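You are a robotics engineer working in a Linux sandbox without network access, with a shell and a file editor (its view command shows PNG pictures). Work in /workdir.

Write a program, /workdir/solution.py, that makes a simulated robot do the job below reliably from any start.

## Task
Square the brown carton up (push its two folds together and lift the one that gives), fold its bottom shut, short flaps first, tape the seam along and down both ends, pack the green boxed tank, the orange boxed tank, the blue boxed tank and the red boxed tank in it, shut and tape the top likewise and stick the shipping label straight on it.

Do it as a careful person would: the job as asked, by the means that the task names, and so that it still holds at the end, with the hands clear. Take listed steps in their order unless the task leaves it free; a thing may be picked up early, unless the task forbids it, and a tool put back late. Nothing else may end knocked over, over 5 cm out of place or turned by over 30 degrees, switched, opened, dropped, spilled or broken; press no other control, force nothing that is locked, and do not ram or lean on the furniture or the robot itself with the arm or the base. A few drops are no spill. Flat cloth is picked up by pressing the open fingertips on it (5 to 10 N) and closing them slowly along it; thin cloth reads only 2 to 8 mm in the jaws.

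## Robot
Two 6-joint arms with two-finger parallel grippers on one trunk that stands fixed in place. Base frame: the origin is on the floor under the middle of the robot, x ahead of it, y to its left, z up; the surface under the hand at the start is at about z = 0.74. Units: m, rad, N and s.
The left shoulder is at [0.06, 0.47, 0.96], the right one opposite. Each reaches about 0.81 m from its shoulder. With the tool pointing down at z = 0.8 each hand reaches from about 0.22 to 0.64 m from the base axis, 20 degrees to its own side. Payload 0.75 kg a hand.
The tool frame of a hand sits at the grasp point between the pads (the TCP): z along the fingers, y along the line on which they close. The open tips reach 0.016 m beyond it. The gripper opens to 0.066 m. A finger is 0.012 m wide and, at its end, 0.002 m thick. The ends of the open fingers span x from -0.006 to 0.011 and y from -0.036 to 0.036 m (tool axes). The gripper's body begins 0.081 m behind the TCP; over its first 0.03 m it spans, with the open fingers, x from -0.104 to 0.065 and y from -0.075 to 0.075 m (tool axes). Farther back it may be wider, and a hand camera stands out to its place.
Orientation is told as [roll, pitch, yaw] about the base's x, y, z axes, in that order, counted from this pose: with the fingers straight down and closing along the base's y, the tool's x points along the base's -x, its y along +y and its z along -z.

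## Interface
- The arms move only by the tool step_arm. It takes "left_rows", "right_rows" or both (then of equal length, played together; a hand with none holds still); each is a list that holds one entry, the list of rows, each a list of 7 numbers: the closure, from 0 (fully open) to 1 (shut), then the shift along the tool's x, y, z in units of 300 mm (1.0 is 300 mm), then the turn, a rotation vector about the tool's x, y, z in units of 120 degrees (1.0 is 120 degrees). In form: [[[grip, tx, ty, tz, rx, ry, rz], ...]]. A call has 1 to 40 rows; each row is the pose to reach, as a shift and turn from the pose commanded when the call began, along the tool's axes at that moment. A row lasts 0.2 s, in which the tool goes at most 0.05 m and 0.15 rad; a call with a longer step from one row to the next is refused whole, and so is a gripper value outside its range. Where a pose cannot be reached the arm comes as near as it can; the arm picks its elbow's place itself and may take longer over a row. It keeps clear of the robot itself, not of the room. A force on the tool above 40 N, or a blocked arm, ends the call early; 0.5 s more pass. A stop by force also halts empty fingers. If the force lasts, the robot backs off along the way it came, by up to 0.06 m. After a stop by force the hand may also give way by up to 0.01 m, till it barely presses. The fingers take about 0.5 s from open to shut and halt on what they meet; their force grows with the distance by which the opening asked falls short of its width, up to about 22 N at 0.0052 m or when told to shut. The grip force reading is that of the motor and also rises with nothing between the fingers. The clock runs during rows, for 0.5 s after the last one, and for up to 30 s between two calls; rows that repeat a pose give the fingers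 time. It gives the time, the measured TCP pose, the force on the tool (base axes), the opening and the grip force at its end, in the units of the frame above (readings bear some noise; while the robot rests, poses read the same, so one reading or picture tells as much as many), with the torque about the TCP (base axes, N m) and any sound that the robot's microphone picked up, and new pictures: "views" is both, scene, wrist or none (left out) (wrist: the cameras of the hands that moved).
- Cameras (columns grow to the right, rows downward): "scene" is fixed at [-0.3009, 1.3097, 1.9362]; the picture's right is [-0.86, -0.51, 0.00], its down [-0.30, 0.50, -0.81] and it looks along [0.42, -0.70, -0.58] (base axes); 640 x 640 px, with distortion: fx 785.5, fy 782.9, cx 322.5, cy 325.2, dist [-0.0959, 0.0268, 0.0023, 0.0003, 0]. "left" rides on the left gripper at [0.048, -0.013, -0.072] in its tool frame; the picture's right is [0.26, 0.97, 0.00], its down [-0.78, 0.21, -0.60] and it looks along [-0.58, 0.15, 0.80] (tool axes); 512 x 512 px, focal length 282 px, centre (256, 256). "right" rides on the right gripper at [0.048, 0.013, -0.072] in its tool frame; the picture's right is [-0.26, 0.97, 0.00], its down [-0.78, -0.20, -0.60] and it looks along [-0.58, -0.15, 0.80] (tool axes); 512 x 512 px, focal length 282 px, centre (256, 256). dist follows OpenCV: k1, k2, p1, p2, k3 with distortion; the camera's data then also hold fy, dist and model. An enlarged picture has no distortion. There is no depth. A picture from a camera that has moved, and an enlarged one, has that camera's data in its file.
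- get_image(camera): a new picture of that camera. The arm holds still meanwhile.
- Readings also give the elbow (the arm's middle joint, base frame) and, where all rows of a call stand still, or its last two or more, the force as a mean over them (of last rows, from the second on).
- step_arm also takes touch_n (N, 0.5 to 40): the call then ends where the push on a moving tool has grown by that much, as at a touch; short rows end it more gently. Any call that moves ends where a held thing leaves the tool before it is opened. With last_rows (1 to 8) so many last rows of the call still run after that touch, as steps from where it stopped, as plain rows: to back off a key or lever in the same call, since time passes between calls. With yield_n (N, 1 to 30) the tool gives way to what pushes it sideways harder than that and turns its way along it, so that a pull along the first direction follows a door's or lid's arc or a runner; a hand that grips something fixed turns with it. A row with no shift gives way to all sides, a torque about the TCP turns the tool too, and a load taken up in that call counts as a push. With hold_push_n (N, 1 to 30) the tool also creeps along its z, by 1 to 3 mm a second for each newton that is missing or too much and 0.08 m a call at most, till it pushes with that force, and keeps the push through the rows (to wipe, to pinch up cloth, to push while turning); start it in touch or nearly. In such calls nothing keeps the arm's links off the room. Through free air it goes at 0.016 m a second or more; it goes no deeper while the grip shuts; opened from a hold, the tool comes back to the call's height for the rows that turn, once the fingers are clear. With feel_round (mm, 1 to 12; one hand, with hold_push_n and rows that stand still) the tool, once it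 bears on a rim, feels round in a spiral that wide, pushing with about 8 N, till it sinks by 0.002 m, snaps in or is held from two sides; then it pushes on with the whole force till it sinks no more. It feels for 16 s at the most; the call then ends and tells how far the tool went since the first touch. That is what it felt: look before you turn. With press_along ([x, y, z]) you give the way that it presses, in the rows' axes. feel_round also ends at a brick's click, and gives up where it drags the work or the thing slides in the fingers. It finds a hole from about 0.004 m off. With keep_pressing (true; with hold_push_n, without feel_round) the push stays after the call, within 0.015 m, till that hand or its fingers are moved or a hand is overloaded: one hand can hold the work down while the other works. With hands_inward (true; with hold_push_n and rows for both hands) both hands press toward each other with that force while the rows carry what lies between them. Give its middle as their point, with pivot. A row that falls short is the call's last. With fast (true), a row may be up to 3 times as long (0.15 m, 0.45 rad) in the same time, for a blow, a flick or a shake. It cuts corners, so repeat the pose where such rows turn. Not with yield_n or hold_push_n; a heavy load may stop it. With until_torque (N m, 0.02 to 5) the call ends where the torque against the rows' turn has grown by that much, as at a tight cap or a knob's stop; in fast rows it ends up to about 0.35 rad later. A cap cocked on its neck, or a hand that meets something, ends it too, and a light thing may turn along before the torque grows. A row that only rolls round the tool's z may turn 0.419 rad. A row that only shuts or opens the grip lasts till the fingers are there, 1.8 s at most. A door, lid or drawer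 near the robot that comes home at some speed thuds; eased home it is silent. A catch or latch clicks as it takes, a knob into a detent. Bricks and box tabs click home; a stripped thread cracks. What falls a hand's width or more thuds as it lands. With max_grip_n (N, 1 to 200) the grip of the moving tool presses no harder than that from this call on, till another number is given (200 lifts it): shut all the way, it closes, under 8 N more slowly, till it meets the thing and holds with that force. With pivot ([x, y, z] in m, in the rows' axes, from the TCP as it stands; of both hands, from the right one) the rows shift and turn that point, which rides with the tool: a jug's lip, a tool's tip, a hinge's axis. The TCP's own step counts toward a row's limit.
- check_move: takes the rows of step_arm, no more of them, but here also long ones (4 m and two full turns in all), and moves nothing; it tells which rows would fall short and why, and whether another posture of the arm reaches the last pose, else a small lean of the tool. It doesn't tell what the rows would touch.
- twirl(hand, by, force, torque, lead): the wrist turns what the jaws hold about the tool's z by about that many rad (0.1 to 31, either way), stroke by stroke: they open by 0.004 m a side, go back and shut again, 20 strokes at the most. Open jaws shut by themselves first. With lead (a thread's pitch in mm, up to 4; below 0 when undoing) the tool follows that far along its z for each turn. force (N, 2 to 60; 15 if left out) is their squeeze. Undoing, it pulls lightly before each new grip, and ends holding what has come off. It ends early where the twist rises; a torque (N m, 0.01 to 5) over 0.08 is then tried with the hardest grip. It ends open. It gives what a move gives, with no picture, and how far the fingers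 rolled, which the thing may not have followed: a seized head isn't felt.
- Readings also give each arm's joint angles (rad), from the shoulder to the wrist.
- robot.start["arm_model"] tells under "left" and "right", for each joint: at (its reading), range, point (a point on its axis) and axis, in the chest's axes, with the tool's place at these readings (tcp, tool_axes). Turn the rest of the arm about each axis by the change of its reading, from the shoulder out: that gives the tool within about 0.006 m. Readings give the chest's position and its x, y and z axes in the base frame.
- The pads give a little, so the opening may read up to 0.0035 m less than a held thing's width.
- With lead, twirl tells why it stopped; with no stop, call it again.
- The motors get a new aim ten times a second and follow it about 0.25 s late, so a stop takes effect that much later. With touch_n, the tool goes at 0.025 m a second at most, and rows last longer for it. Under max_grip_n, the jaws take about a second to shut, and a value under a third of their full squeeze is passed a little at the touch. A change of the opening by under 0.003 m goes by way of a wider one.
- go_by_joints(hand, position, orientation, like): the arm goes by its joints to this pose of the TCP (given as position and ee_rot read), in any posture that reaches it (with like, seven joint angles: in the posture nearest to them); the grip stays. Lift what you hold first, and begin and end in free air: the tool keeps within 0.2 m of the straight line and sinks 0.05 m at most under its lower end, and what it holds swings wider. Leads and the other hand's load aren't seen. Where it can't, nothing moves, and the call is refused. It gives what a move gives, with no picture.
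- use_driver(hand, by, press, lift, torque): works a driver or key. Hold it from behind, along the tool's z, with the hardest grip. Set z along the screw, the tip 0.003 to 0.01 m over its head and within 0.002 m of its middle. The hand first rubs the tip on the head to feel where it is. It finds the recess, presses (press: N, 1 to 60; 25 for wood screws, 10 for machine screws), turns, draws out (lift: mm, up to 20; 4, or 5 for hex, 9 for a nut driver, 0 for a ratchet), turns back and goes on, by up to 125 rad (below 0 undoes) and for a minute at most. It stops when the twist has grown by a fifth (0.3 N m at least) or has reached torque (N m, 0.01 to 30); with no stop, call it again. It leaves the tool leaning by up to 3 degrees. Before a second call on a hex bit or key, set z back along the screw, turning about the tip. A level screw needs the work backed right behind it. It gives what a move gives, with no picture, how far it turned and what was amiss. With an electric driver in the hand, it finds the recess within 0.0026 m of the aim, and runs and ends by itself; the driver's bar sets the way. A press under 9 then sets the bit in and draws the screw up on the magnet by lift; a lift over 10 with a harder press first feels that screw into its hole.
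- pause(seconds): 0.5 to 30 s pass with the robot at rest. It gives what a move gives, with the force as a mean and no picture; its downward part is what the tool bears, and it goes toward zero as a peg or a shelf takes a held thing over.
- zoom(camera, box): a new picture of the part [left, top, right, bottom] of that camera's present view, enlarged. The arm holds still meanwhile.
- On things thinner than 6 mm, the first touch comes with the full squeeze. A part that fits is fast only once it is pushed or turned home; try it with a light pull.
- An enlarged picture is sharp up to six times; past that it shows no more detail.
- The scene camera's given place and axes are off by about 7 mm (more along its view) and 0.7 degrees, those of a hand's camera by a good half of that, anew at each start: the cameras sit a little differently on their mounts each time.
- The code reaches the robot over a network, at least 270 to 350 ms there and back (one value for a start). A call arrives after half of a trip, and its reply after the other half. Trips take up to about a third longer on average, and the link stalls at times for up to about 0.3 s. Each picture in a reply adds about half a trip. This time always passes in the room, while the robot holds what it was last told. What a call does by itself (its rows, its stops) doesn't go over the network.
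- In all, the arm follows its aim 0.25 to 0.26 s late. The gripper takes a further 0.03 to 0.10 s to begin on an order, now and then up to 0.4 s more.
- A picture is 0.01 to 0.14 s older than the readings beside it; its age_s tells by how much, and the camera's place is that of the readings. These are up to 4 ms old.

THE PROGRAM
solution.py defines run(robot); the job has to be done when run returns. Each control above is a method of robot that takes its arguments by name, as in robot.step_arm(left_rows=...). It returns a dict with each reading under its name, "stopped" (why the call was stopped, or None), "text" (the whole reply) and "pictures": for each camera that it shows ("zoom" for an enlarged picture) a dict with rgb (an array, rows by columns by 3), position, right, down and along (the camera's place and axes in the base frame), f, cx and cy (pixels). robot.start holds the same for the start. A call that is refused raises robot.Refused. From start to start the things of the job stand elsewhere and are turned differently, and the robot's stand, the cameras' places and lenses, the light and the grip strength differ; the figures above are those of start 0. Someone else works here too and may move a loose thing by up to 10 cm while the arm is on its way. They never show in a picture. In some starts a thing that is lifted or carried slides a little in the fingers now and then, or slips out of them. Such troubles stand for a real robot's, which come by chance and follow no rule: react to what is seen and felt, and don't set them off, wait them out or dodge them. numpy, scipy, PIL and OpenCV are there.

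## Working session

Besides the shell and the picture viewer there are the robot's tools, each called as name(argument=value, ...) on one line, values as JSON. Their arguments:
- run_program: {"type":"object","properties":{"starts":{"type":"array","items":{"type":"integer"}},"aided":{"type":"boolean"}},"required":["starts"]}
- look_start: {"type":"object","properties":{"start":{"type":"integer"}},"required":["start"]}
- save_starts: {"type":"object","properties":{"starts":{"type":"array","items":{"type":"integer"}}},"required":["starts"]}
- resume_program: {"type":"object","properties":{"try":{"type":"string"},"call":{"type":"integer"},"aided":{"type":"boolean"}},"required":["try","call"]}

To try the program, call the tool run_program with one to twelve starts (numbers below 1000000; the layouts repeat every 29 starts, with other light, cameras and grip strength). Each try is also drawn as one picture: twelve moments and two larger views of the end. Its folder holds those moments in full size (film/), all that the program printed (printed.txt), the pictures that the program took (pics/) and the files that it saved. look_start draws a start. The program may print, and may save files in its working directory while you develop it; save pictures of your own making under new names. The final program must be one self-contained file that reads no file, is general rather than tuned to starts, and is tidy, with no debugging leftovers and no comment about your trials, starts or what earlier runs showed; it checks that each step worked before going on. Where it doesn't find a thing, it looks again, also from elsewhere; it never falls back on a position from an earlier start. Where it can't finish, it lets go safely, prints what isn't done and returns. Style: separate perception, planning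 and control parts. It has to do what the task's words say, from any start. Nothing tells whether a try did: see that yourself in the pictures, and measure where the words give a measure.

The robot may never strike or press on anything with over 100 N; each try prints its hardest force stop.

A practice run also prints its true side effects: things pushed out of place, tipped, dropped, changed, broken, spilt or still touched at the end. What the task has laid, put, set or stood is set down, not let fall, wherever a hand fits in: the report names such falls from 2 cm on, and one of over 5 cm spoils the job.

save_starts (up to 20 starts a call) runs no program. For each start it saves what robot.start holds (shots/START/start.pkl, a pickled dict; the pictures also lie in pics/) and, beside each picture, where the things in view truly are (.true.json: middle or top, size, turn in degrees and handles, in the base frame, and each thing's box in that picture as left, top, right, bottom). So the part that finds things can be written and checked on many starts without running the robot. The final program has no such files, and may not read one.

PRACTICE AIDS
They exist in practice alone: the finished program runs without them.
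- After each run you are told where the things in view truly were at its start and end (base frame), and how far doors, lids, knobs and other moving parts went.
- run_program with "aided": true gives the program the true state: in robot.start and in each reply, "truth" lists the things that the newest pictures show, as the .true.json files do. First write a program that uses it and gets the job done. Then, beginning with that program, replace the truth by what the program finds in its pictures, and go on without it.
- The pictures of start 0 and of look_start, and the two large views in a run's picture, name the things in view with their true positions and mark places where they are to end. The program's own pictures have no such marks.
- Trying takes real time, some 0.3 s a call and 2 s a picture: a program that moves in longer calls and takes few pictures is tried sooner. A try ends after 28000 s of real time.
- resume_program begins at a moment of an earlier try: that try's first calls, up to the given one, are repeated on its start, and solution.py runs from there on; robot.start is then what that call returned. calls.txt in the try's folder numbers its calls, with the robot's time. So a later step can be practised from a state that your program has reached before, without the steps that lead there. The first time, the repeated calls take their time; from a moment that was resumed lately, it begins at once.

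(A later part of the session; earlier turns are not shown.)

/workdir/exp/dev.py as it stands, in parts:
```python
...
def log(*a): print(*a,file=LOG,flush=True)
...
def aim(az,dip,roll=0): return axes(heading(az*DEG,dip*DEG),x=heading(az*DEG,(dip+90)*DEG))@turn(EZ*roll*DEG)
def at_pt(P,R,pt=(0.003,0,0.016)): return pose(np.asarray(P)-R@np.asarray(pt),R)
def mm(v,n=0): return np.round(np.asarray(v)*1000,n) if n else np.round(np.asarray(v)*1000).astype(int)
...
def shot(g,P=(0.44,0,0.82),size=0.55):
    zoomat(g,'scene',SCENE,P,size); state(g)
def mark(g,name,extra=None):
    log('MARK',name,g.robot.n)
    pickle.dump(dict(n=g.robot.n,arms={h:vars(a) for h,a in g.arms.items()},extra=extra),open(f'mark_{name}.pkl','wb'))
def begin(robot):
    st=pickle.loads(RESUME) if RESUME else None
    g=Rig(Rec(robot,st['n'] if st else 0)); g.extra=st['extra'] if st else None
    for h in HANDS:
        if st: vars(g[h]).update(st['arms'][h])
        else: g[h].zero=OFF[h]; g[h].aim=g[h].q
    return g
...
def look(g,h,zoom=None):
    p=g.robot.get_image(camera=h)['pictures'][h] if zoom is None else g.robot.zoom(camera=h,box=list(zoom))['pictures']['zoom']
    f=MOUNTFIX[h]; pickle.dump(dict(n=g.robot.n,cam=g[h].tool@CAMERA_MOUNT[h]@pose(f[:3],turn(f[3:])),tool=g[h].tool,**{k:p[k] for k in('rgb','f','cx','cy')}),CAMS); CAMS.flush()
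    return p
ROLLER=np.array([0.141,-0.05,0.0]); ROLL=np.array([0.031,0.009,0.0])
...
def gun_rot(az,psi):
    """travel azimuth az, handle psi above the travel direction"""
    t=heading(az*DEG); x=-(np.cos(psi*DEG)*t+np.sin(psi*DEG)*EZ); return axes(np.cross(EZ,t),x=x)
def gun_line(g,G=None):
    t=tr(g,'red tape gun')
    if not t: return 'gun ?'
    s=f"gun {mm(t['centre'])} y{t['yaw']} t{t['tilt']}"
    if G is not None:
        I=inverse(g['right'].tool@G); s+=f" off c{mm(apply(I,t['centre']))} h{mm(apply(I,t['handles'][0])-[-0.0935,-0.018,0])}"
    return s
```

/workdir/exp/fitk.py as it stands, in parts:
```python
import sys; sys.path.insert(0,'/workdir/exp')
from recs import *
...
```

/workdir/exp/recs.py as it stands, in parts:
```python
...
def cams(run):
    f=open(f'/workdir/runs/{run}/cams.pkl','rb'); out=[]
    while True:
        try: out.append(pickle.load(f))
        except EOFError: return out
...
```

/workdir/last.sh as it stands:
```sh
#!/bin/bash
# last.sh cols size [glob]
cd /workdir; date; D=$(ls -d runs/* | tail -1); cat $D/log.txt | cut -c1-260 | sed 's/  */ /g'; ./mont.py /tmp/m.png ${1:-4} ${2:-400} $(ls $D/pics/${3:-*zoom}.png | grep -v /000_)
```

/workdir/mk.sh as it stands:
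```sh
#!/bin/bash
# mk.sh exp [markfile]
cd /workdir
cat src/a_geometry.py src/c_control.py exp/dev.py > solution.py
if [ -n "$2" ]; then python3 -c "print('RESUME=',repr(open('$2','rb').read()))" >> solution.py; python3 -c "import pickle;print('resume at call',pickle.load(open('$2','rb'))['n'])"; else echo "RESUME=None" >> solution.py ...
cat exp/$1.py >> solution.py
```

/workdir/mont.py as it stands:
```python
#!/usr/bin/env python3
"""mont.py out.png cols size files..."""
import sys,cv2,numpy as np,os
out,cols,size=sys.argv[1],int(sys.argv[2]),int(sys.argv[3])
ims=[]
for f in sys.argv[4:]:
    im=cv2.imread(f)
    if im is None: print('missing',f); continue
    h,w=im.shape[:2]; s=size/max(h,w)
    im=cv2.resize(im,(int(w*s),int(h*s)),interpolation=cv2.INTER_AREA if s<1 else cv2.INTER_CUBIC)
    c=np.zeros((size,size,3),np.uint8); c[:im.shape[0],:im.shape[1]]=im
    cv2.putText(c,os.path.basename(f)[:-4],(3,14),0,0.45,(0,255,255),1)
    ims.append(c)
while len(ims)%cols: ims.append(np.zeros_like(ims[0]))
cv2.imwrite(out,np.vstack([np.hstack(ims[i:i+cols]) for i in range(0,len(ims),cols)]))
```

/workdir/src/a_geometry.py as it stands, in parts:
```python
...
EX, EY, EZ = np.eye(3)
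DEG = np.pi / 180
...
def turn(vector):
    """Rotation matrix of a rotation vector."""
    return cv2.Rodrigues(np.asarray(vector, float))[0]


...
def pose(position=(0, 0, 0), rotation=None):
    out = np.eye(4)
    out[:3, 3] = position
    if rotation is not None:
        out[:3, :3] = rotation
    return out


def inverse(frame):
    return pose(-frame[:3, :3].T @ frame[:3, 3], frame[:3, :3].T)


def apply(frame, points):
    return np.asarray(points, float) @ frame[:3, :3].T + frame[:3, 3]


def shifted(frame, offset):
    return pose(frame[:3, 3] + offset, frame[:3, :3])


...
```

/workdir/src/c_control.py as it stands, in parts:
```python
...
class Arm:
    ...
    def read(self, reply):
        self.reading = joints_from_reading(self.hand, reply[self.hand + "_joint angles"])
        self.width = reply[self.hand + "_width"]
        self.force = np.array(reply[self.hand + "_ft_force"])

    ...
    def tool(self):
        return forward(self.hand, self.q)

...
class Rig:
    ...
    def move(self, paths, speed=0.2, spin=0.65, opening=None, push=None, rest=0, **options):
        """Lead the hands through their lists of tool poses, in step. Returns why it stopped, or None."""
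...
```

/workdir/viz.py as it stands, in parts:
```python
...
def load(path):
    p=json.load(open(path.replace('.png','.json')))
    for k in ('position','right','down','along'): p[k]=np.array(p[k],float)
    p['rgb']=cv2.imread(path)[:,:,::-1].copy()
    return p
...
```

resume_program(try="019_start0", call=12, aided=true)

```text
start 0: the program ran to its end; ended at 44 s after 14 calls; force stops 0; side effects: order carton left is still touched; order carton left top is still touched; tape gun is still touched; picture: runs/020_start0/film.png
truly, at the start (base frame, m): brown carton middle [0.44, 0.07, 0.742], turned -90.0 degrees; boxed tank middle [0.35, 0.275, 0.761], turned 3.0 degrees; brown carton inside top [0.395, 0.07, 0.823], turned -90.0 degrees; boxed tank middle [0.32, 0.394, 0.761], turned 75.0 degrees; boxed tank middle [0.482, 0.33, 0.761], turned 173.0 degrees; boxed tank middle [0.459, 0.461, 0.761], turned 29.0 degrees; shipping label middle [0.555, -0.45, 0.815], turned -90.0 degrees; brown carton back bottom flap middle [0.349, -0.09, 0.751], turned to 0.0 degrees (shut 90.0, open 0.0); brown carton front bottom flap middle [0.349, 0.07, 0.742], turned to 0.0 degrees (shut 90.0, open 0.0); brown carton left bottom flap middle [0.353, 0.115, 0.748], turned to 0.0 degrees (shut 90.0, open 0.0); brown carton back wall middle [0.44, -0.09, 0.751], turned to 178.0 degrees (shut 90.0, open 0.0); brown carton left wall middle [0.44, 0.115, 0.748], turned to 2.0 degrees (shut 90.0, open 0.0); brown carton back top flap middle [0.531, -0.09, 0.751], turned to 0.0 degrees (shut 90.0, open 0.0); brown carton front top flap middle [0.531, 0.07, 0.742], turned to 0.0 degrees (shut 90.0, open 0.0); brown carton left top flap middle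 [0.527, 0.115, 0.748], turned to 0.0 degrees (shut 90.0, open 0.0); spray mask middle [0.375, 0.62, 0.754], turned -89.0 degrees
truly, at the end (base frame, m): brown carton middle [0.446, 0.065, 0.742], turned -91.0 degrees; boxed tank middle [0.35, 0.275, 0.761], turned 3.0 degrees; brown carton inside top [0.402, 0.065, 0.823], turned -91.0 degrees; boxed tank middle [0.32, 0.394, 0.761], turned 75.0 degrees; boxed tank middle [0.482, 0.33, 0.761], turned 173.0 degrees; boxed tank middle [0.459, 0.461, 0.761], turned 29.0 degrees; shipping label middle [0.555, -0.45, 0.815], turned -90.0 degrees; brown carton left wall middle [0.447, 0.11, 0.748], turned to 2.0 degrees (shut 90.0, open 0.0); red tape gun middle [0.38, 0.007, 0.944], turned 13.0 degrees; brown carton left top flap middle [0.534, 0.108, 0.748], turned to 0.2 degrees (shut 90.0, open 0.0); brown carton left bottom flap middle [0.36, 0.111, 0.748], turned to 0.0 degrees (shut 90.0, open 0.0); brown carton front top flap middle [0.538, 0.063, 0.742], turned to 0.0 degrees (shut 90.0, open 0.0); brown carton front bottom flap middle [0.355, 0.066, 0.742], turned to 0.0 degrees (shut 90.0, open 0.0); leaflet middle [0.684, 0.26, 0.873], turned -90.0 degrees; brown carton back bottom flap middle [0.352, -0.094, 0.751], turned to 0.0 degrees (shut 90.0, open 0.0); brown carton back wall middle [0.444, -0.095, 0.751], turned to 178.0 degrees (shut 90.0, open 0.0)
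truly, parts that move: brown carton back bottom flap turns from 90 (shut) to 0 (open) degrees: 0 at the start, 0 to 0 on the way, 0 at the end; brown carton front bottom flap turns from 90 (shut) to 0 (open) degrees: 0 at the start, 0 to 0 on the way, 0 at the end; brown carton left bottom flap turns from 90 (shut) to 0 (open) degrees: 0 at the start, 0 to 0 on the way, 0 at the end; brown carton back wall turns from 90 (shut) to 0 (open) degrees: 178 at the start, 178 to 178 on the way, 178 at the end; brown carton left wall turns from 90 (shut) to 0 (open) degrees: 2 at the start, 2 to 2 on the way, 2 at the end; brown carton back top flap turns from 90 (shut) to 0 (open) degrees: 0 at the start, 0 to 0.4 on the way, 0.4 at the end; brown carton front top flap turns from 90 (shut) to 0 (open) degrees: 0 at the start, 0 to 0 on the way, 0 at the end; brown carton left top flap turns from 90 (shut) to 0 (open) degrees: 0 at the start, 0 to 0.2 on the way, 0.2 at the end
```

```bash
cd /workdir && ./last.sh 3 450 '0[2-9]?_*[tm]' | sed 's/\[440 70.*leftw 2.0|//'
```

```text
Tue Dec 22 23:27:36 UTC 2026
14 24.0 l tip [463 168 751] err [ 2.9 -1.5 8.7] F [-8. 5. 12.] w 0.0654
16 up roller [ 425 -277 789] F [ 3. -0. -5.] Fl [-7. 4. 12.] 0.0218 gun [ 437 -272 941] y24.0 t96 off c[-3 2 -6] h[-2 4 3]
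17 over roller [527 6 803] F [-6. -4. -2.] Fl [-6. 3. 11.] 0.0218 gun [496 11 952] y13.0 t95 off c[-3 -1 -7] h[-2 2 3]
MARK over 17
18 down roller [527 6 764] F [-2. -2. -1.] Fl [-5. 4. 10.] 0.0218 gun [497 11 913] y14.0 t95 off c[-3 0 -7] h[-2 2 3]
MARK down 19
20 drag roller [484 4 764] F [ 6. 4. -4.] Fl [-5. 4. 9.] 0.0218 gun [452 8 913] y13.0 t96 off c[-3 -1 -7] h[-3 3 3]
22 drag roller [435 3 764] F [ 4. 4. -5.] Fl [-5. 3. 10.] 0.0218 gun [403 7 913] y13.0 t96 off c[-3 -1 -7] h[-3 2 3]
MARK laid 23
24 lift roller [410 2 794] F [ 6. 5. -8.] Fl [-5. 2. 11.] 0.0218 gun [380 7 944] y13.0 t95 off c[-3 0 -6] h[-3 2 4]
 [446 65 742] y-91.0 t0|Bb 0.0|backw 178.0|Fb 0.0|Ft 0.0|Lb 0.0|Lt 0.2|leftw 2.0|red tape gun [380 7 944] y13.0 t95|shipping label [ 555 -450 815] y-90.0 t0
```

View /tmp/m.png

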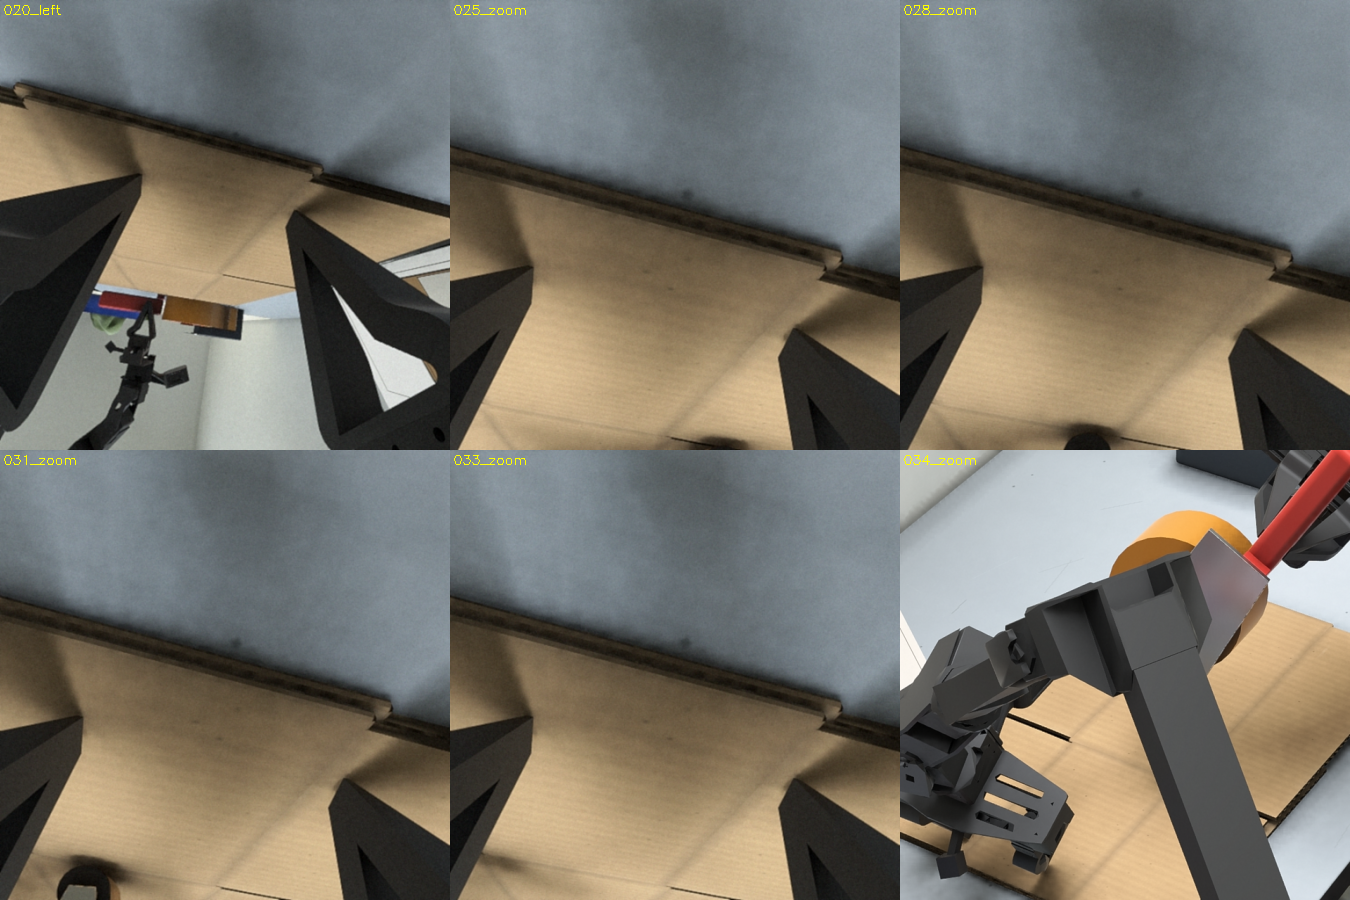

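```bash
cd /workdir && cat mont.py && cat > exp/gun3.py <<'EOF'
def run(robot):
    g=begin(robot); h='right'; G=g.extra['G']; iG=inverse(G)
    def st(tag): log(g.robot.n,tag,'roller',mm(apply(g[h].tool@G,ROLLER)),'F',g[h].force.round(),'Fl',g['left'].force.round(),g[h].width,gun_line(g,G),[t['name'] for t in g.robot.last['truth'] if 'carton' not in t['name']])
    def P(x,z,psi): R=gun_rot(180,psi); return pose(np.array([x,0,z])-R@ROLLER,R)@iG
    Z=(150,280,350,480); z0=0.7515+0.012
    g.move({h:P(0.53,z0-0.014,60)},speed=0.03); st('down'); look(g,'left',Z); mark(g,'down',dict(G=G))
    g.move({h:P(0.48,z0-0.014,60)},speed=0.03); st('drag'); look(g,'left',Z)
    g.move({h:P(0.43,z0-0.014,60)},speed=0.03); st('drag'); look(g,'left',Z); mark(g,'laid',dict(G=G))
    g.move({h:P(0.41,z0+0.03,60)},speed=0.03); st('lift'); look(g,'left',Z)
    g.move({h:P(0.41,z0+0.03,90)},speed=0.05); st('90'); look(g,'left',Z)
    g.move({h:P(0.41,z0+0.005,128)},speed=0.05); st('128'); look(g,'left',Z)
EOF
./mk.sh gun3 runs/020_start0/mark_down.pkl && python3 dry.py
```

```text
#!/usr/bin/env python3
"""mont.py out.png cols size files..."""
import sys,cv2,numpy as np,os
out,cols,size=sys.argv[1],int(sys.argv[2]),int(sys.argv[3])
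ims=[]
for f in sys.argv[4:]:
    im=cv2.imread(f)
    if im is None: print('missing',f); continue
    h,w=im.shape[:2]; s=size/max(h,w)
    im=cv2.resize(im,(int(w*s),int(h*s)),interpolation=cv2.INTER_AREA if s<1 else cv2.INTER_CUBIC)
    c=np.zeros((size,size,3),np.uint8); c[:im.shape[0],:im.shape[1]]=im
    cv2.putText(c,os.path.basename(f)[:-4],(3,14),0,0.45,(0,255,255),1)
    ims.append(c)
while len(ims)%cols: ims.append(np.zeros_like(ims[0]))
cv2.imwrite(out,np.vstack([np.hstack(ims[i:i+cols]) for i in range(0,len(ims),cols)]))
resume at call 19
dry ok 15.8
```

resume_program(try="020_start0", call=19, aided=true)

```text
start 0: the program ran to its end; ended at 54 s after 12 calls; force stops 0; side effects: order carton left is still touched; order carton left top is still touched; tape gun is still touched; picture: runs/021_start0/film.png
truly, at the start (base frame, m): brown carton middle [0.44, 0.07, 0.742], turned -90.0 degrees; boxed tank middle [0.35, 0.275, 0.761], turned 3.0 degrees; brown carton inside top [0.395, 0.07, 0.823], turned -90.0 degrees; boxed tank middle [0.32, 0.394, 0.761], turned 75.0 degrees; boxed tank middle [0.482, 0.33, 0.761], turned 173.0 degrees; boxed tank middle [0.459, 0.461, 0.761], turned 29.0 degrees; shipping label middle [0.555, -0.45, 0.815], turned -90.0 degrees; brown carton back bottom flap middle [0.349, -0.09, 0.751], turned to 0.0 degrees (shut 90.0, open 0.0); brown carton front bottom flap middle [0.349, 0.07, 0.742], turned to 0.0 degrees (shut 90.0, open 0.0); brown carton left bottom flap middle [0.353, 0.115, 0.748], turned to 0.0 degrees (shut 90.0, open 0.0); brown carton back wall middle [0.44, -0.09, 0.751], turned to 178.0 degrees (shut 90.0, open 0.0); brown carton left wall middle [0.44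, 0.115, 0.748], turned to 2.0 degrees (shut 90.0, open 0.0); brown carton back top flap middle [0.531, -0.09, 0.751], turned to 0.0 degrees (shut 90.0, open 0.0); brown carton front top flap middle [0.531, 0.07, 0.742], turned to 0.0 degrees (shut 90.0, open 0.0); brown carton left top flap middle [0.527, 0.115, 0.748], turned to 0.0 degrees (shut 90.0, open 0.0); spray mask middle [0.375, 0.62, 0.754], turned -89.0 degrees
truly, at the end (base frame, m): brown carton middle [0.447, 0.065, 0.742], turned -91.0 degrees; boxed tank middle [0.35, 0.275, 0.761], turned 3.0 degrees; brown carton inside top [0.402, 0.065, 0.823], turned -91.0 degrees; boxed tank middle [0.32, 0.394, 0.761], turned 75.0 degrees; boxed tank middle [0.482, 0.33, 0.761], turned 173.0 degrees; boxed tank middle [0.459, 0.461, 0.761], turned 29.0 degrees; shipping label middle [0.555, -0.45, 0.815], turned -90.0 degrees; brown carton left wall middle [0.447, 0.11, 0.748], turned to 2.0 degrees (shut 90.0, open 0.0); red tape gun middle [0.537, 0.008, 0.856], turned 171.0 degrees; brown carton left top flap middle [0.535, 0.108, 0.748], turned to 0.2 degrees (shut 90.0, open 0.0); brown carton left bottom flap middle [0.36, 0.111, 0.748], turned to 0.0 degrees (shut 90.0, open 0.0); brown carton front top flap middle [0.538, 0.063, 0.742], turned to 0.0 degrees (shut 90.0, open 0.0); brown carton front bottom flap middle [0.355, 0.066, 0.742], turned to 0.0 degrees (shut 90.0, open 0.0); brown carton back top flap middle [0.535, -0.097, 0.751], turned to 0.4 degrees (shut 90.0, open 0.0); brown carton back wall middle [0.444, -0.095, 0.751], turned to 178.0 degrees (shut 90.0, open 0.0); leaflet middle [0.684, 0.26, 0.873], turned -90.0 degrees
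truly, parts that move: brown carton back bottom flap turns from 90 (shut) to 0 (open) degrees: 0 at the start, 0 to 0 on the way, 0 at the end; brown carton front bottom flap turns from 90 (shut) to 0 (open) degrees: 0 at the start, 0 to 0 on the way, 0 at the end; brown carton left bottom flap turns from 90 (shut) to 0 (open) degrees: 0 at the start, 0 to 0 on the way, 0 at the end; brown carton back wall turns from 90 (shut) to 0 (open) degrees: 178 at the start, 178 to 178 on the way, 178 at the end; brown carton left wall turns from 90 (shut) to 0 (open) degrees: 2 at the start, 2 to 2 on the way, 2 at the end; brown carton back top flap turns from 90 (shut) to 0 (open) degrees: 0 at the start, 0 to 0.5 on the way, 0.4 at the end; brown carton front top flap turns from 90 (shut) to 0 (open) degrees: 0 at the start, 0 to 0 on the way, 0 at the end; brown carton left top flap turns from 90 (shut) to 0 (open) degrees: 0 at the start, 0 to 0.2 on the way, 0.2 at the end
```

```bash
cd /workdir && D=$(ls -d runs/* | tail -1); ls $D/pics/*.png | tr '\n' ' '; cat > camview.py <<'EOF'
#!/usr/bin/env python3
"""camview.py cols size [run]: log + upright montage of the pictures taken with look()/shot()"""
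import sys,glob,os,re; sys.path.insert(0,'/workdir/exp')
from recs import *
run=sys.argv[3] if len(sys.argv)>3 else os.path.basename(sorted(glob.glob('/workdir/runs/*'))[-1])
os.system('date +%T'); print(re.sub(' +',' ',open(f'/workdir/runs/{run}/log.txt').read()))
cols,size=int(sys.argv[1]),int(sys.argv[2]); ims=[]
for c in cams(run):
    im=cv2.resize(c['rgb'][:,:,::-1],(size,size),interpolation=cv2.INTER_AREA)
    if c.get('cam') is not None:
        up=c['cam'][2,:2]; k=int(round(np.arctan2(up[0],-up[1])/(np.pi/2))); im=np.rot90(im,k).copy()
    cv2.putText(im,str(c['n']),(3,14),0,0.5,(0,255,255)); ims.append(im)
while len(ims)%cols: ims.append(0*ims[0])
if ims: cv2.imwrite('/tmp/m.png',np.vstack([np.hstack(ims[i:i+cols]) for i in range(0,len(ims),cols)]))
EOF
chmod +x camview.py; sed -i "s/    zoomat(g,'scene',SCENE,P,size); state(g)/    p=zoomat(g,'scene',SCENE,P,size); state(g); pickle.dump(dict(n=g.robot.n,rgb=p['rgb']),CAMS); CAMS.flush()/" exp/dev.py; ./camview.py 3 420
```

```text
runs/021_start0/pics/027_zoom.png runs/021_start0/pics/030_zoom.png runs/021_start0/pics/032_zoom.png runs/021_start0/pics/035_zoom.png runs/021_start0/pics/037_zoom.png runs/021_start0/pics/040_zoom.png runs/021_start0/pics/042_zoom.png 23:30:41
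20 down roller [531 8 765] F [-6. -4. 3.] Fl [-5. 3. 10.] 0.0218 gun [497 12 913] y14.0 t96 off c[-3 -1 -8] h[-2 2 3] ['boxed tank', 'boxed tank', 'boxed tank', 'boxed tank', 'shipping label', 'red tape gun', 'leaflet']
MARK down 21
22 drag roller [489 5 764] F [ 5. 3. -3.] Fl [-5. 3. 10.] 0.0218 gun [455 7 913] y14.0 t96 off c[-3 0 -6] h[-2 3 3] ['boxed tank', 'boxed tank', 'boxed tank', 'boxed tank', 'shipping label', 'red tape gun', 'leaflet']
24 drag roller [437 7 764] F [ 4. 4. -3.] Fl [-4. 4. 11.] 0.0218 gun [404 8 913] y14.0 t96 off c[-3 0 -6] h[-2 2 4] ['boxed tank', 'boxed tank', 'boxed tank', 'boxed tank', 'shipping label', 'red tape gun', 'leaflet']
MARK laid 25
26 lift roller [411 3 795] F [ 4. 5. -8.] Fl [-4. 2. 10.] 0.0218 gun [381 7 944] y13.0 t95 off c[-3 0 -6] h[-3 2 4] ['boxed tank', 'boxed tank', 'boxed tank', 'boxed tank', 'shipping label', 'red tape gun', 'leaflet']
28 90 roller [409 1 795] F [-6. -4. -3.] Fl [-4. 1. 10.] 0.0218 gun [458 7 940] y96.0 t96 off c[-4 -1 -7] h[-4 2 2] ['boxed tank', 'boxed tank', 'boxed tank', 'boxed tank', 'shipping label', 'red tape gun', 'leaflet']
30 128 roller [409 1 772] F [-3. -2. -2.] Fl [-3. 3. 10.] 0.0218 gun [537 8 856] y171.0 t95 off c[-4 -1 -8] h[-4 1 2] ['boxed tank', 'boxed tank', 'boxed tank', 'boxed tank', 'shipping label', 'red tape gun', 'leaflet']
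```

View /tmp/m.png

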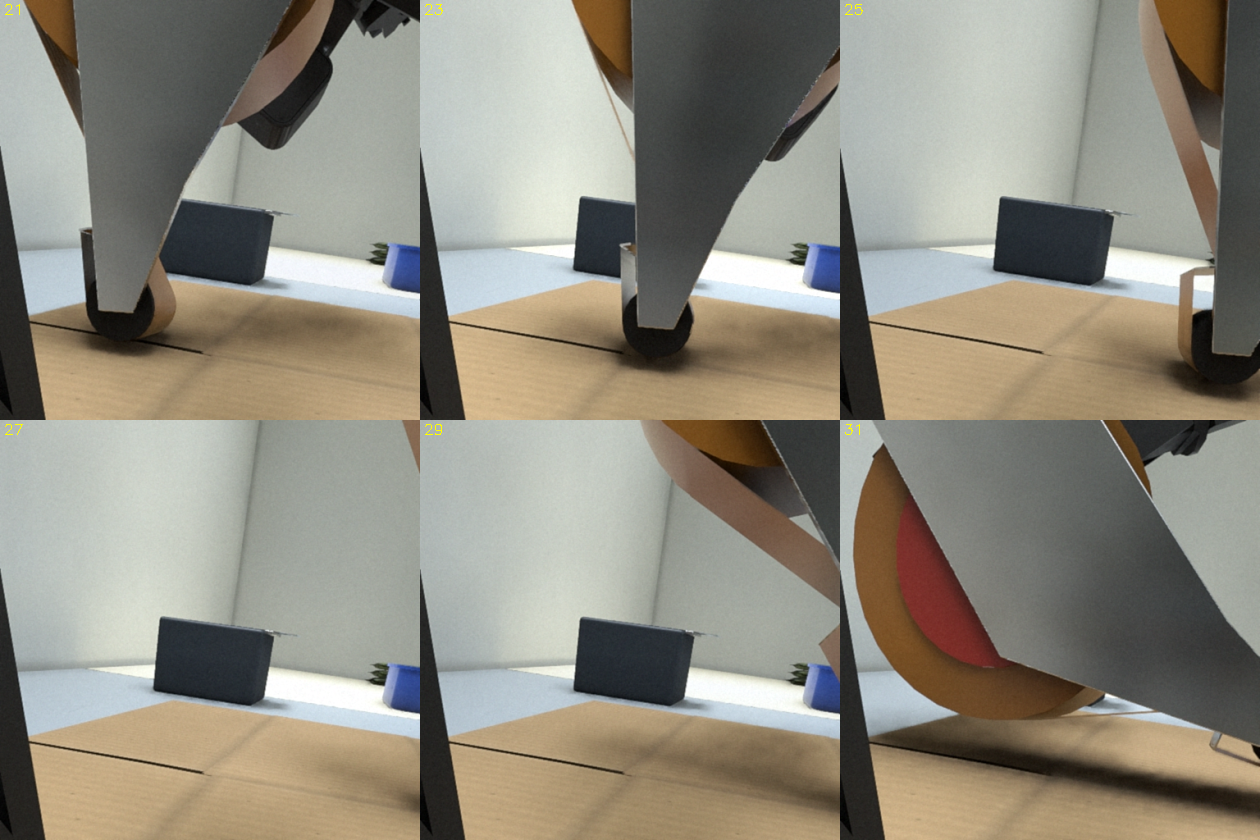

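```bash
cd /workdir && cat > exp/gun3.py <<'EOF'
def run(robot):
    g=begin(robot); h='right'; G=g.extra['G']; iG=inverse(G)
    def st(tag): log(g.robot.n,tag,'roller',mm(apply(g[h].tool@G,ROLLER)),'F',g[h].force.round(),'Fl',g['left'].force.round(),g[h].width,gun_line(g,G))
    def P(x,z,psi): R=turn(EX*-5*DEG)@gun_rot(180,psi); return pose(np.array([x,-0.015,z])-R@ROLLER,R)@iG
    Z=(110,250,370,510); z0=0.7515+0.012; up={h:[0,0,0]}; dn={h:[0,0,-16]}
    for psi in (60,20,125):
        g.move({h:P(0.52,z0+0.01,psi)},speed=0.15,push=up)
        g.move({h:P(0.52,z0-0.008,psi)},speed=0.03)
        g.move({h:P(0.52,z0-0.008,psi)},push=dn,rest=4); st(f'down {psi}')
        g.move({h:P(0.45,z0-0.008,psi)},speed=0.03); st('drag'); look(g,'left',Z); mark(g,f'laid{psi}',dict(G=G))
        g.move({h:P(0.44,z0+0.02,psi)},speed=0.03,push=up); st('lift'); look(g,'left',Z)
EOF
./mk.sh gun3 runs/020_start0/mark_down.pkl && python3 dry.py
```

```text
resume at call 19
BAD t 19.8 right [0.46 1.36 0.23 1.48 1.11 1.9 ] 0.0 0.48
BAD t 19.8 right [0.44 1.34 0.23 1.48 1.14 2.03] 0.0 0.13
BAD t 19.8 right [0.42 1.33 0.23 1.48 1.16 2.15] 0.0 0.13
BAD t 23.6 right [0.42 1.35 0.23 1.48 1.16 2.15] 0.0 0.02
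BAD t 23.6 right [0.42 1.36 0.23 1.48 1.16 2.14] 0.0 0.01
BAD t 23.6 right [0.42 1.37 0.23 1.48 1.16 2.14] 0.0 0.0
BAD t 23.6 right [0.42 1.37 0.23 1.48 1.16 2.14] 0.0 0.0
BAD t 23.6 right [0.42 1.37 0.23 1.48 1.16 2.13] 0.0 0.0
BAD t 23.6 right [0.42 1.37 0.23 1.48 1.16 2.13] 0.0 0.0
BAD t 23.6 right [0.42 1.38 0.23 1.49 1.16 2.13] 0.0 0.0
BAD t 23.6 right [0.42 1.38 0.23 1.49 1.16 2.12] 0.0 0.0
BAD t 23.6 right [0.42 1.38 0.23 1.49 1.16 2.12] 0.0 0.0
BAD t 23.6 right [0.42 1.38 0.23 1.49 1.16 2.12] 0.0 0.0
BAD t 26.4 right [0.42 1.46 0.2  1.44 1.16 2.15] 0.0 0.07
BAD t 26.4 right [0.42 1.46 0.2  1.44 1.16 2.15] 0.0 0.0
BAD t 26.4 right [0.42 1.46 0.2  1.44 1.16 2.15] 0.0 0.0
BAD t 26.4 right [0.42 1.46 0.2  1.44 1.16 2.15] 0.0 0.0
BAD t 26.4 right [0.42 1.46 0.2  1.44 1.16 2.15] 0.0 0.0
BAD t 26.4 right [0.42 1.46 0.2  1.44 1.16 2.15] 0.0 0.0
BAD t 28.4 right [0.43 1.36 0.38 1.47 1.14 2.06] 0.003 0.18
BAD t 28.4 right [0.44 1.32 0.45 1.49 1.13 2.02] 0.005 0.07
BAD t 28.4 right [0.45 1.3  0.5  1.51 1.11 1.99] 0.007 0.05
BAD t 28.4 right [0.46 1.28 0.54 1.52 1.11 1.97] 0.009 0.04
BAD t 28.4 right [0.47 1.26 0.58 1.53 1.1  1.95] 0.011 0.04
BAD t 28.4 right [0.47 1.25 0.61 1.54 1.09 1.93] 0.013 0.03
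dry ok 32.400000000000006
```

resume_program(try="020_start0", call=19, aided=true)

```text
start 0: the program ran to its end; ended at 68 s after 21 calls; force stops 0; side effects: order carton left is still touched; order carton left top is still touched; tape gun is still touched; picture: runs/022_start0/film.png
truly, at the start (base frame, m): brown carton middle [0.44, 0.07, 0.742], turned -90.0 degrees; boxed tank middle [0.35, 0.275, 0.761], turned 3.0 degrees; brown carton inside top [0.395, 0.07, 0.823], turned -90.0 degrees; boxed tank middle [0.32, 0.394, 0.761], turned 75.0 degrees; boxed tank middle [0.482, 0.33, 0.761], turned 173.0 degrees; boxed tank middle [0.459, 0.461, 0.761], turned 29.0 degrees; shipping label middle [0.555, -0.45, 0.815], turned -90.0 degrees; brown carton back bottom flap middle [0.349, -0.09, 0.751], turned to 0.0 degrees (shut 90.0, open 0.0); brown carton front bottom flap middle [0.349, 0.07, 0.742], turned to 0.0 degrees (shut 90.0, open 0.0); brown carton left bottom flap middle [0.353, 0.115, 0.748], turned to 0.0 degrees (shut 90.0, open 0.0); brown carton back wall middle [0.44, -0.09, 0.751], turned to 178.0 degrees (shut 90.0, open 0.0); brown carton left wall middle [0.44, 0.115, 0.748], turned to 2.0 degrees (shut 90.0, open 0.0); brown carton back top flap middle [0.531, -0.09, 0.751], turned to 0.0 degrees (shut 90.0, open 0.0); brown carton front top flap middle [0.531, 0.07, 0.742], turned to 0.0 degrees (shut 90.0, open 0.0); brown carton left top flap middle [0.527, 0.115, 0.748], turned to 0.0 degrees (shut 90.0, open 0.0); spray mask middle [0.375, 0.62, 0.754], turned -89.0 degrees
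truly, at the end (base frame, m): brown carton middle [0.447, 0.064, 0.742], turned -91.0 degrees; boxed tank middle [0.35, 0.275, 0.761], turned 3.0 degrees; brown carton inside top [0.402, 0.065, 0.823], turned -91.0 degrees; boxed tank middle [0.32, 0.394, 0.761], turned 75.0 degrees; boxed tank middle [0.482, 0.33, 0.761], turned 173.0 degrees; boxed tank middle [0.459, 0.461, 0.761], turned 29.0 degrees; shipping label middle [0.555, -0.45, 0.815], turned -90.0 degrees; brown carton left wall middle [0.448, 0.109, 0.748], turned to 2.0 degrees (shut 90.0, open 0.0); red tape gun middle [0.543, 0.014, 0.902], turned -174.0 degrees; brown carton left top flap middle [0.535, 0.108, 0.748], turned to 0.2 degrees (shut 90.0, open 0.0); brown carton left bottom flap middle [0.36, 0.111, 0.748], turned to 0.0 degrees (shut 90.0, open 0.0); brown carton front top flap middle [0.538, 0.063, 0.742], turned to 0.0 degrees (shut 90.0, open 0.0); brown carton front bottom flap middle [0.355, 0.066, 0.742], turned to 0.0 degrees (shut 90.0, open 0.0); brown carton back top flap middle [0.535, -0.097, 0.751], turned to 0.4 degrees (shut 90.0, open 0.0); leaflet middle [0.684, 0.26, 0.873], turned -90.0 degrees; brown carton back wall middle [0.444, -0.096, 0.751], turned to 178.0 degrees (shut 90.0, open 0.0)
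truly, parts that move: brown carton back bottom flap turns from 90 (shut) to 0 (open) degrees: 0 at the start, 0 to 0 on the way, 0 at the end; brown carton front bottom flap turns from 90 (shut) to 0 (open) degrees: 0 at the start, 0 to 0 on the way, 0 at the end; brown carton left bottom flap turns from 90 (shut) to 0 (open) degrees: 0 at the start, 0 to 0 on the way, 0 at the end; brown carton back wall turns from 90 (shut) to 0 (open) degrees: 178 at the start, 178 to 178 on the way, 178 at the end; brown carton left wall turns from 90 (shut) to 0 (open) degrees: 2 at the start, 2 to 2 on the way, 2 at the end; brown carton back top flap turns from 90 (shut) to 0 (open) degrees: 0 at the start, 0 to 0.6 on the way, 0.4 at the end; brown carton front top flap turns from 90 (shut) to 0 (open) degrees: 0 at the start, 0 to 0.1 on the way, 0 at the end; brown carton left top flap turns from 90 (shut) to 0 (open) degrees: 0 at the start, 0 to 0.2 on the way, 0.2 at the end
```

```bash
cd /workdir && ./camview.py 3 400
```

```text
23:33:52
22 down 60 roller [522 -22 743] F [1. 1. 7.] Fl [-5. 3. 11.] 0.0248 gun [495 4 902] y1.0 t88 off c[-11 10 -7] h[-5 -8 4]
23 drag roller [460 -31 741] F [4. 4. 2.] Fl [-5. 3. 11.] 0.0254 gun [432 -1 901] y0.0 t87 off c[-13 11 -7] h[-5 -9 3]
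MARK laid60 24
25 lift roller [442 -12 783] F [ 6. 4. -9.] Fl [-5. 3. 11.] 0.0218 gun [412 5 932] y4.0 t90 off c[-3 0 -6] h[-3 1 3]
29 down 20 roller [524 -22 743] F [-0. 1. 4.] Fl [-3. 3. 10.] 0.0237 gun [402 -1 841] y3.0 t82 off c[-6 7 -5] h[-2 -5 3]
30 drag roller [452 -32 736] F [ 2. 2. -2.] Fl [-4. 3. 11.] 0.0243 gun [332 -9 837] y2.0 t80 off c[-6 10 -4] h[-1 -6 2]
MARK laid20 31
32 lift roller [443 -13 787] F [ 3. 2. -10.] Fl [-3. 2. 10.] 0.0218 gun [326 -3 879] y2.0 t87 off c[ 1 -1 -3] h[0 1 2]
36 down 125 roller [502 -15 748] F [-2. -0. 2.] Fl [-2. 2. 9.] 0.0229 gun [591 -4 872] y-174.0 t87 off c[-5 -6 -3] h[-6 5 -2]
37 drag roller [478 3 734] F [12. 5. -1.] Fl [-4. 1. 9.] 0.0245 gun [566 11 856] y-175.0 t86 off c[ -5 -12 -3] h[-6 10 -3]
MARK laid125 38
39 lift roller [454 4 778] F [11. 6. -8.] Fl [-3. 2. 10.] 0.0218 gun [543 14 902] y-174.0 t88 off c[-4 -2 -4] h[-5 2 -2]
```

View /tmp/m.png

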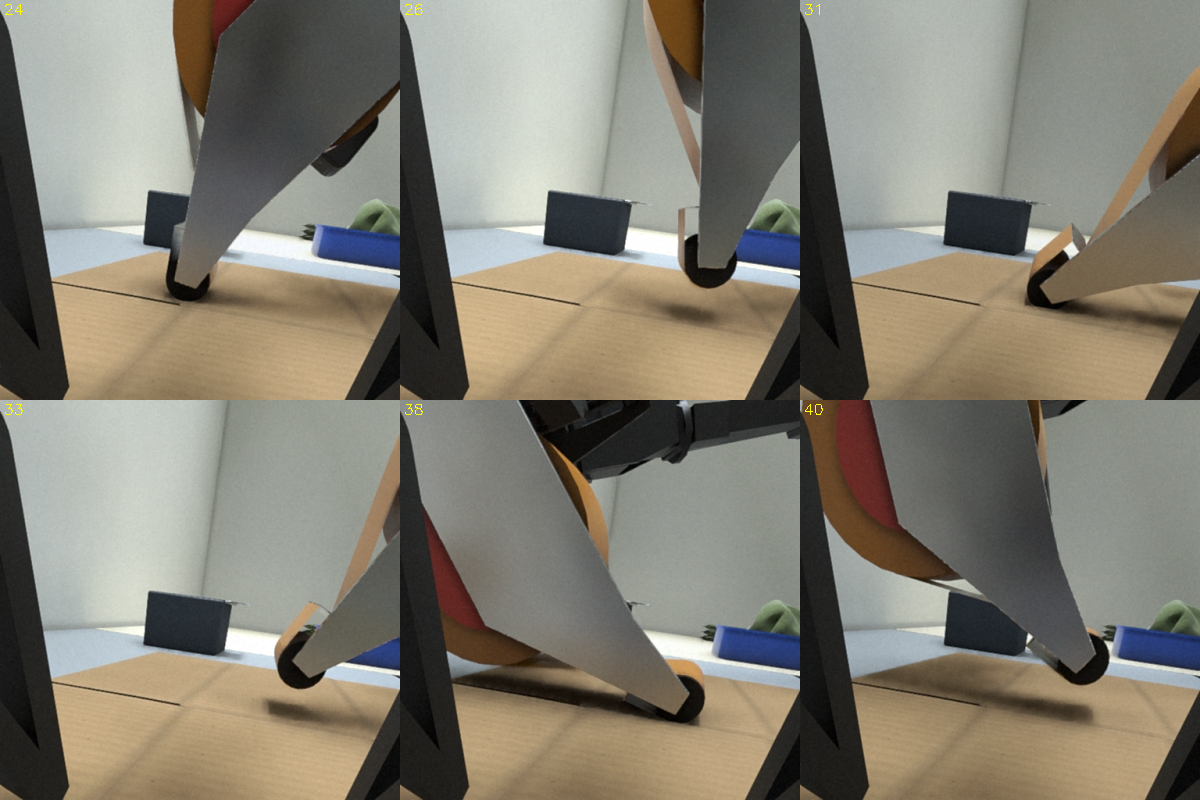

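```bash
cd /workdir && cat > exp/gun3.py <<'EOF'
def run(robot):
    g=begin(robot); h='right'; G=g.extra['G']; iG=inverse(G); g[h].load=(0.33,g[h].load[1])
    def st(tag): log(g.robot.n,tag,'roller',mm(apply(g[h].tool@G,ROLLER)),'F',g[h].force.round(),'Fl',g['left'].force.round(),g[h].width,gun_line(g,G))
    def P(x,z,psi): R=turn(EX*-3.5*DEG)@gun_rot(180,psi); return pose(np.array([x,0.095,z])-R@ROLLER,R)@iG
    L=at_pt([0.44,0.18,0.742],aim(-90,45,0))
    g.move({'left':[shifted(g['left'].goal,[0,0,0.02]),shifted(L,[0,0,0.02]),L]},speed=0.05)
    Z=(56,0,456,400); z0=0.749+0.012; up={h:[0,0,0]}
    for psi,f,x0,x1 in ((81,20,0.47,0.41),(60,8,0.41,0.46),(134,8,0.42,0.39)):
        g.move({h:[shifted(g[h].goal,[0,0,0.02]),P(x0,z0+0.015,psi)]},speed=0.15,push=up)
        g.move({h:P(x0,z0-0.008,psi)},speed=0.03)
        g.move({h:P(x0,z0-0.008,psi)},push={h:[0,0,-f]},rest=4); st(f'down {psi}')
        g.move({h:P(x1,z0-0.008,psi)},speed=0.03); st('drag'); look(g,'left',Z); mark(g,f'laid{psi}',dict(G=G))
        g.move({h:P(x1,z0+0.02,psi)},speed=0.03,push=up); st('lift'); look(g,'left',Z)
EOF
./mk.sh gun3 runs/020_start0/mark_down.pkl && python3 dry.py | tail -3
```

```text
resume at call 19
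BAD t 30.8 right [0.66 1.38 0.23 1.54 0.93 2.26] 0.0 0.01
BAD t 30.8 right [0.66 1.38 0.23 1.54 0.93 2.27] 0.0 0.01
dry ok 32.6
```

resume_program(try="020_start0", call=19, aided=true)

```text
start 0: the program ran to its end; ended at 69 s after 22 calls; force stops 0; side effects: order carton left is still touched; tape gun is still touched; picture: runs/023_start0/film.png
truly, at the start (base frame, m): brown carton middle [0.44, 0.07, 0.742], turned -90.0 degrees; boxed tank middle [0.35, 0.275, 0.761], turned 3.0 degrees; brown carton inside top [0.395, 0.07, 0.823], turned -90.0 degrees; boxed tank middle [0.32, 0.394, 0.761], turned 75.0 degrees; boxed tank middle [0.482, 0.33, 0.761], turned 173.0 degrees; boxed tank middle [0.459, 0.461, 0.761], turned 29.0 degrees; shipping label middle [0.555, -0.45, 0.815], turned -90.0 degrees; brown carton back bottom flap middle [0.349, -0.09, 0.751], turned to 0.0 degrees (shut 90.0, open 0.0); brown carton front bottom flap middle [0.349, 0.07, 0.742], turned to 0.0 degrees (shut 90.0, open 0.0); brown carton left bottom flap middle [0.353, 0.115, 0.748], turned to 0.0 degrees (shut 90.0, open 0.0); brown carton back wall middle [0.44, -0.09, 0.751], turned to 178.0 degrees (shut 90.0, open 0.0); brown carton left wall middle [0.44, 0.115, 0.748], turned to 2.0 degrees (shut 90.0, open 0.0); brown carton back top flap middle [0.531, -0.09, 0.751], turned to 0.0 degrees (shut 90.0, open 0.0); brown carton front top flap middle [0.531, 0.07, 0.742], turned to 0.0 degrees (shut 90.0, open 0.0); brown carton left top flap middle [0.527, 0.115, 0.748], turned to 0.0 degrees (shut 90.0, open 0.0); spray mask middle [0.375, 0.62, 0.754], turned -89.0 degrees
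truly, at the end (base frame, m): brown carton middle [0.45, 0.061, 0.742], turned -91.0 degrees; boxed tank middle [0.35, 0.275, 0.761], turned 3.0 degrees; brown carton inside top [0.405, 0.062, 0.823], turned -91.0 degrees; boxed tank middle [0.32, 0.394, 0.761], turned 75.0 degrees; boxed tank middle [0.482, 0.33, 0.761], turned 173.0 degrees; boxed tank middle [0.459, 0.461, 0.761], turned 29.0 degrees; shipping label middle [0.555, -0.45, 0.815], turned -90.0 degrees; red tape gun middle [0.498, 0.116, 0.895], turned 172.0 degrees; brown carton left wall middle [0.45, 0.107, 0.748], turned to 2.0 degrees (shut 90.0, open 0.0); brown carton left bottom flap middle [0.363, 0.108, 0.748], turned to 0.1 degrees (shut 90.0, open 0.0); brown carton left top flap middle [0.538, 0.105, 0.748], turned to 0.1 degrees (shut 90.0, open 0.0); brown carton front bottom flap middle [0.358, 0.063, 0.742], turned to 0.1 degrees (shut 90.0, open 0.0); brown carton front top flap middle [0.541, 0.06, 0.742], turned to 0.1 degrees (shut 90.0, open 0.0); leaflet middle [0.684, 0.26, 0.873], turned -90.0 degrees; brown carton back wall middle [0.447, -0.098, 0.751], turned to 178.0 degrees (shut 90.0, open 0.0); brown carton back top flap middle [0.539, -0.1, 0.751], turned to 0.4 degrees (shut 90.0, open 0.0)
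truly, parts that move: brown carton back bottom flap turns from 90 (shut) to 0 (open) degrees: 0 at the start, 0 to 0 on the way, 0 at the end; brown carton front bottom flap turns from 90 (shut) to 0 (open) degrees: 0 at the start, 0 to 0.1 on the way, 0.1 at the end; brown carton left bottom flap turns from 90 (shut) to 0 (open) degrees: 0 at the start, 0 to 0.2 on the way, 0.1 at the end; brown carton back wall turns from 90 (shut) to 0 (open) degrees: 178 at the start, 178 to 178 on the way, 178 at the end; brown carton left wall turns from 90 (shut) to 0 (open) degrees: 2 at the start, 2 to 2 on the way, 2 at the end; brown carton back top flap turns from 90 (shut) to 0 (open) degrees: 0 at the start, 0 to 0.4 on the way, 0.4 at the end; brown carton front top flap turns from 90 (shut) to 0 (open) degrees: 0 at the start, 0 to 0.1 on the way, 0.1 at the end; brown carton left top flap turns from 90 (shut) to 0 (open) degrees: 0 at the start, 0 to 0.2 on the way, 0.1 at the end
```

```bash
cd /workdir && ./camview.py 3 360
```

```text
23:37:06
23 down 81 roller [472 99 759] F [-0. 0. 22.] Fl [-6. 4. 13.] 0.0218 gun [498 112 909] y19.0 t93 off c[-4 -2 -6] h[-3 2 3]
24 drag roller [418 92 750] F [ 4. 4. 14.] Fl [-6. 3. 13.] 0.0254 gun [449 112 912] y7.0 t92 off c[-13 11 -8] h[ -6 -10 5]
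MARK laid81 25
26 lift roller [406 95 773] F [ 0. -1. -8.] Fl [-6. 4. 12.] 0.0221 gun [431 114 924] y28.0 t93 off c[-6 -3 -8] h[-6 2 4]
30 down 60 roller [410 99 758] F [-2. -0. 10.] Fl [-3. 3. 12.] 0.0218 gun [375 114 909] y8.0 t92 off c[-6 -1 -7] h[-6 0 5]
31 drag roller [459 100 758] F [-6. -4. 7.] Fl [-4. 3. 11.] 0.0218 gun [424 117 909] y7.0 t92 off c[-7 0 -7] h[-7 1 4]
MARK laid60 32
33 lift roller [458 97 774] F [ 2. 2. -8.] Fl [-5. 3. 12.] 0.0218 gun [427 113 925] y7.0 t92 off c[-6 -1 -7] h[-5 1 3]
37 down 134 roller [418 94 756] F [2. 1. 1.] Fl [-4. 2. 11.] 0.0218 gun [524 106 868] y171.0 t93 off c[-6 -2 -8] h[-5 0 2]
38 drag roller [410 102 752] F [4. 2. 1.] Fl [-4. 3. 11.] 0.0219 gun [518 111 863] y172.0 t92 off c[-6 -3 -6] h[-7 1 2]
MARK laid134 39
40 lift roller [393 105 782] F [11. 9. -8.] Fl [-3. 2. 12.] 0.0218 gun [498 116 895] y172.0 t93 off c[-6 -1 -7] h[-6 1 2]
```

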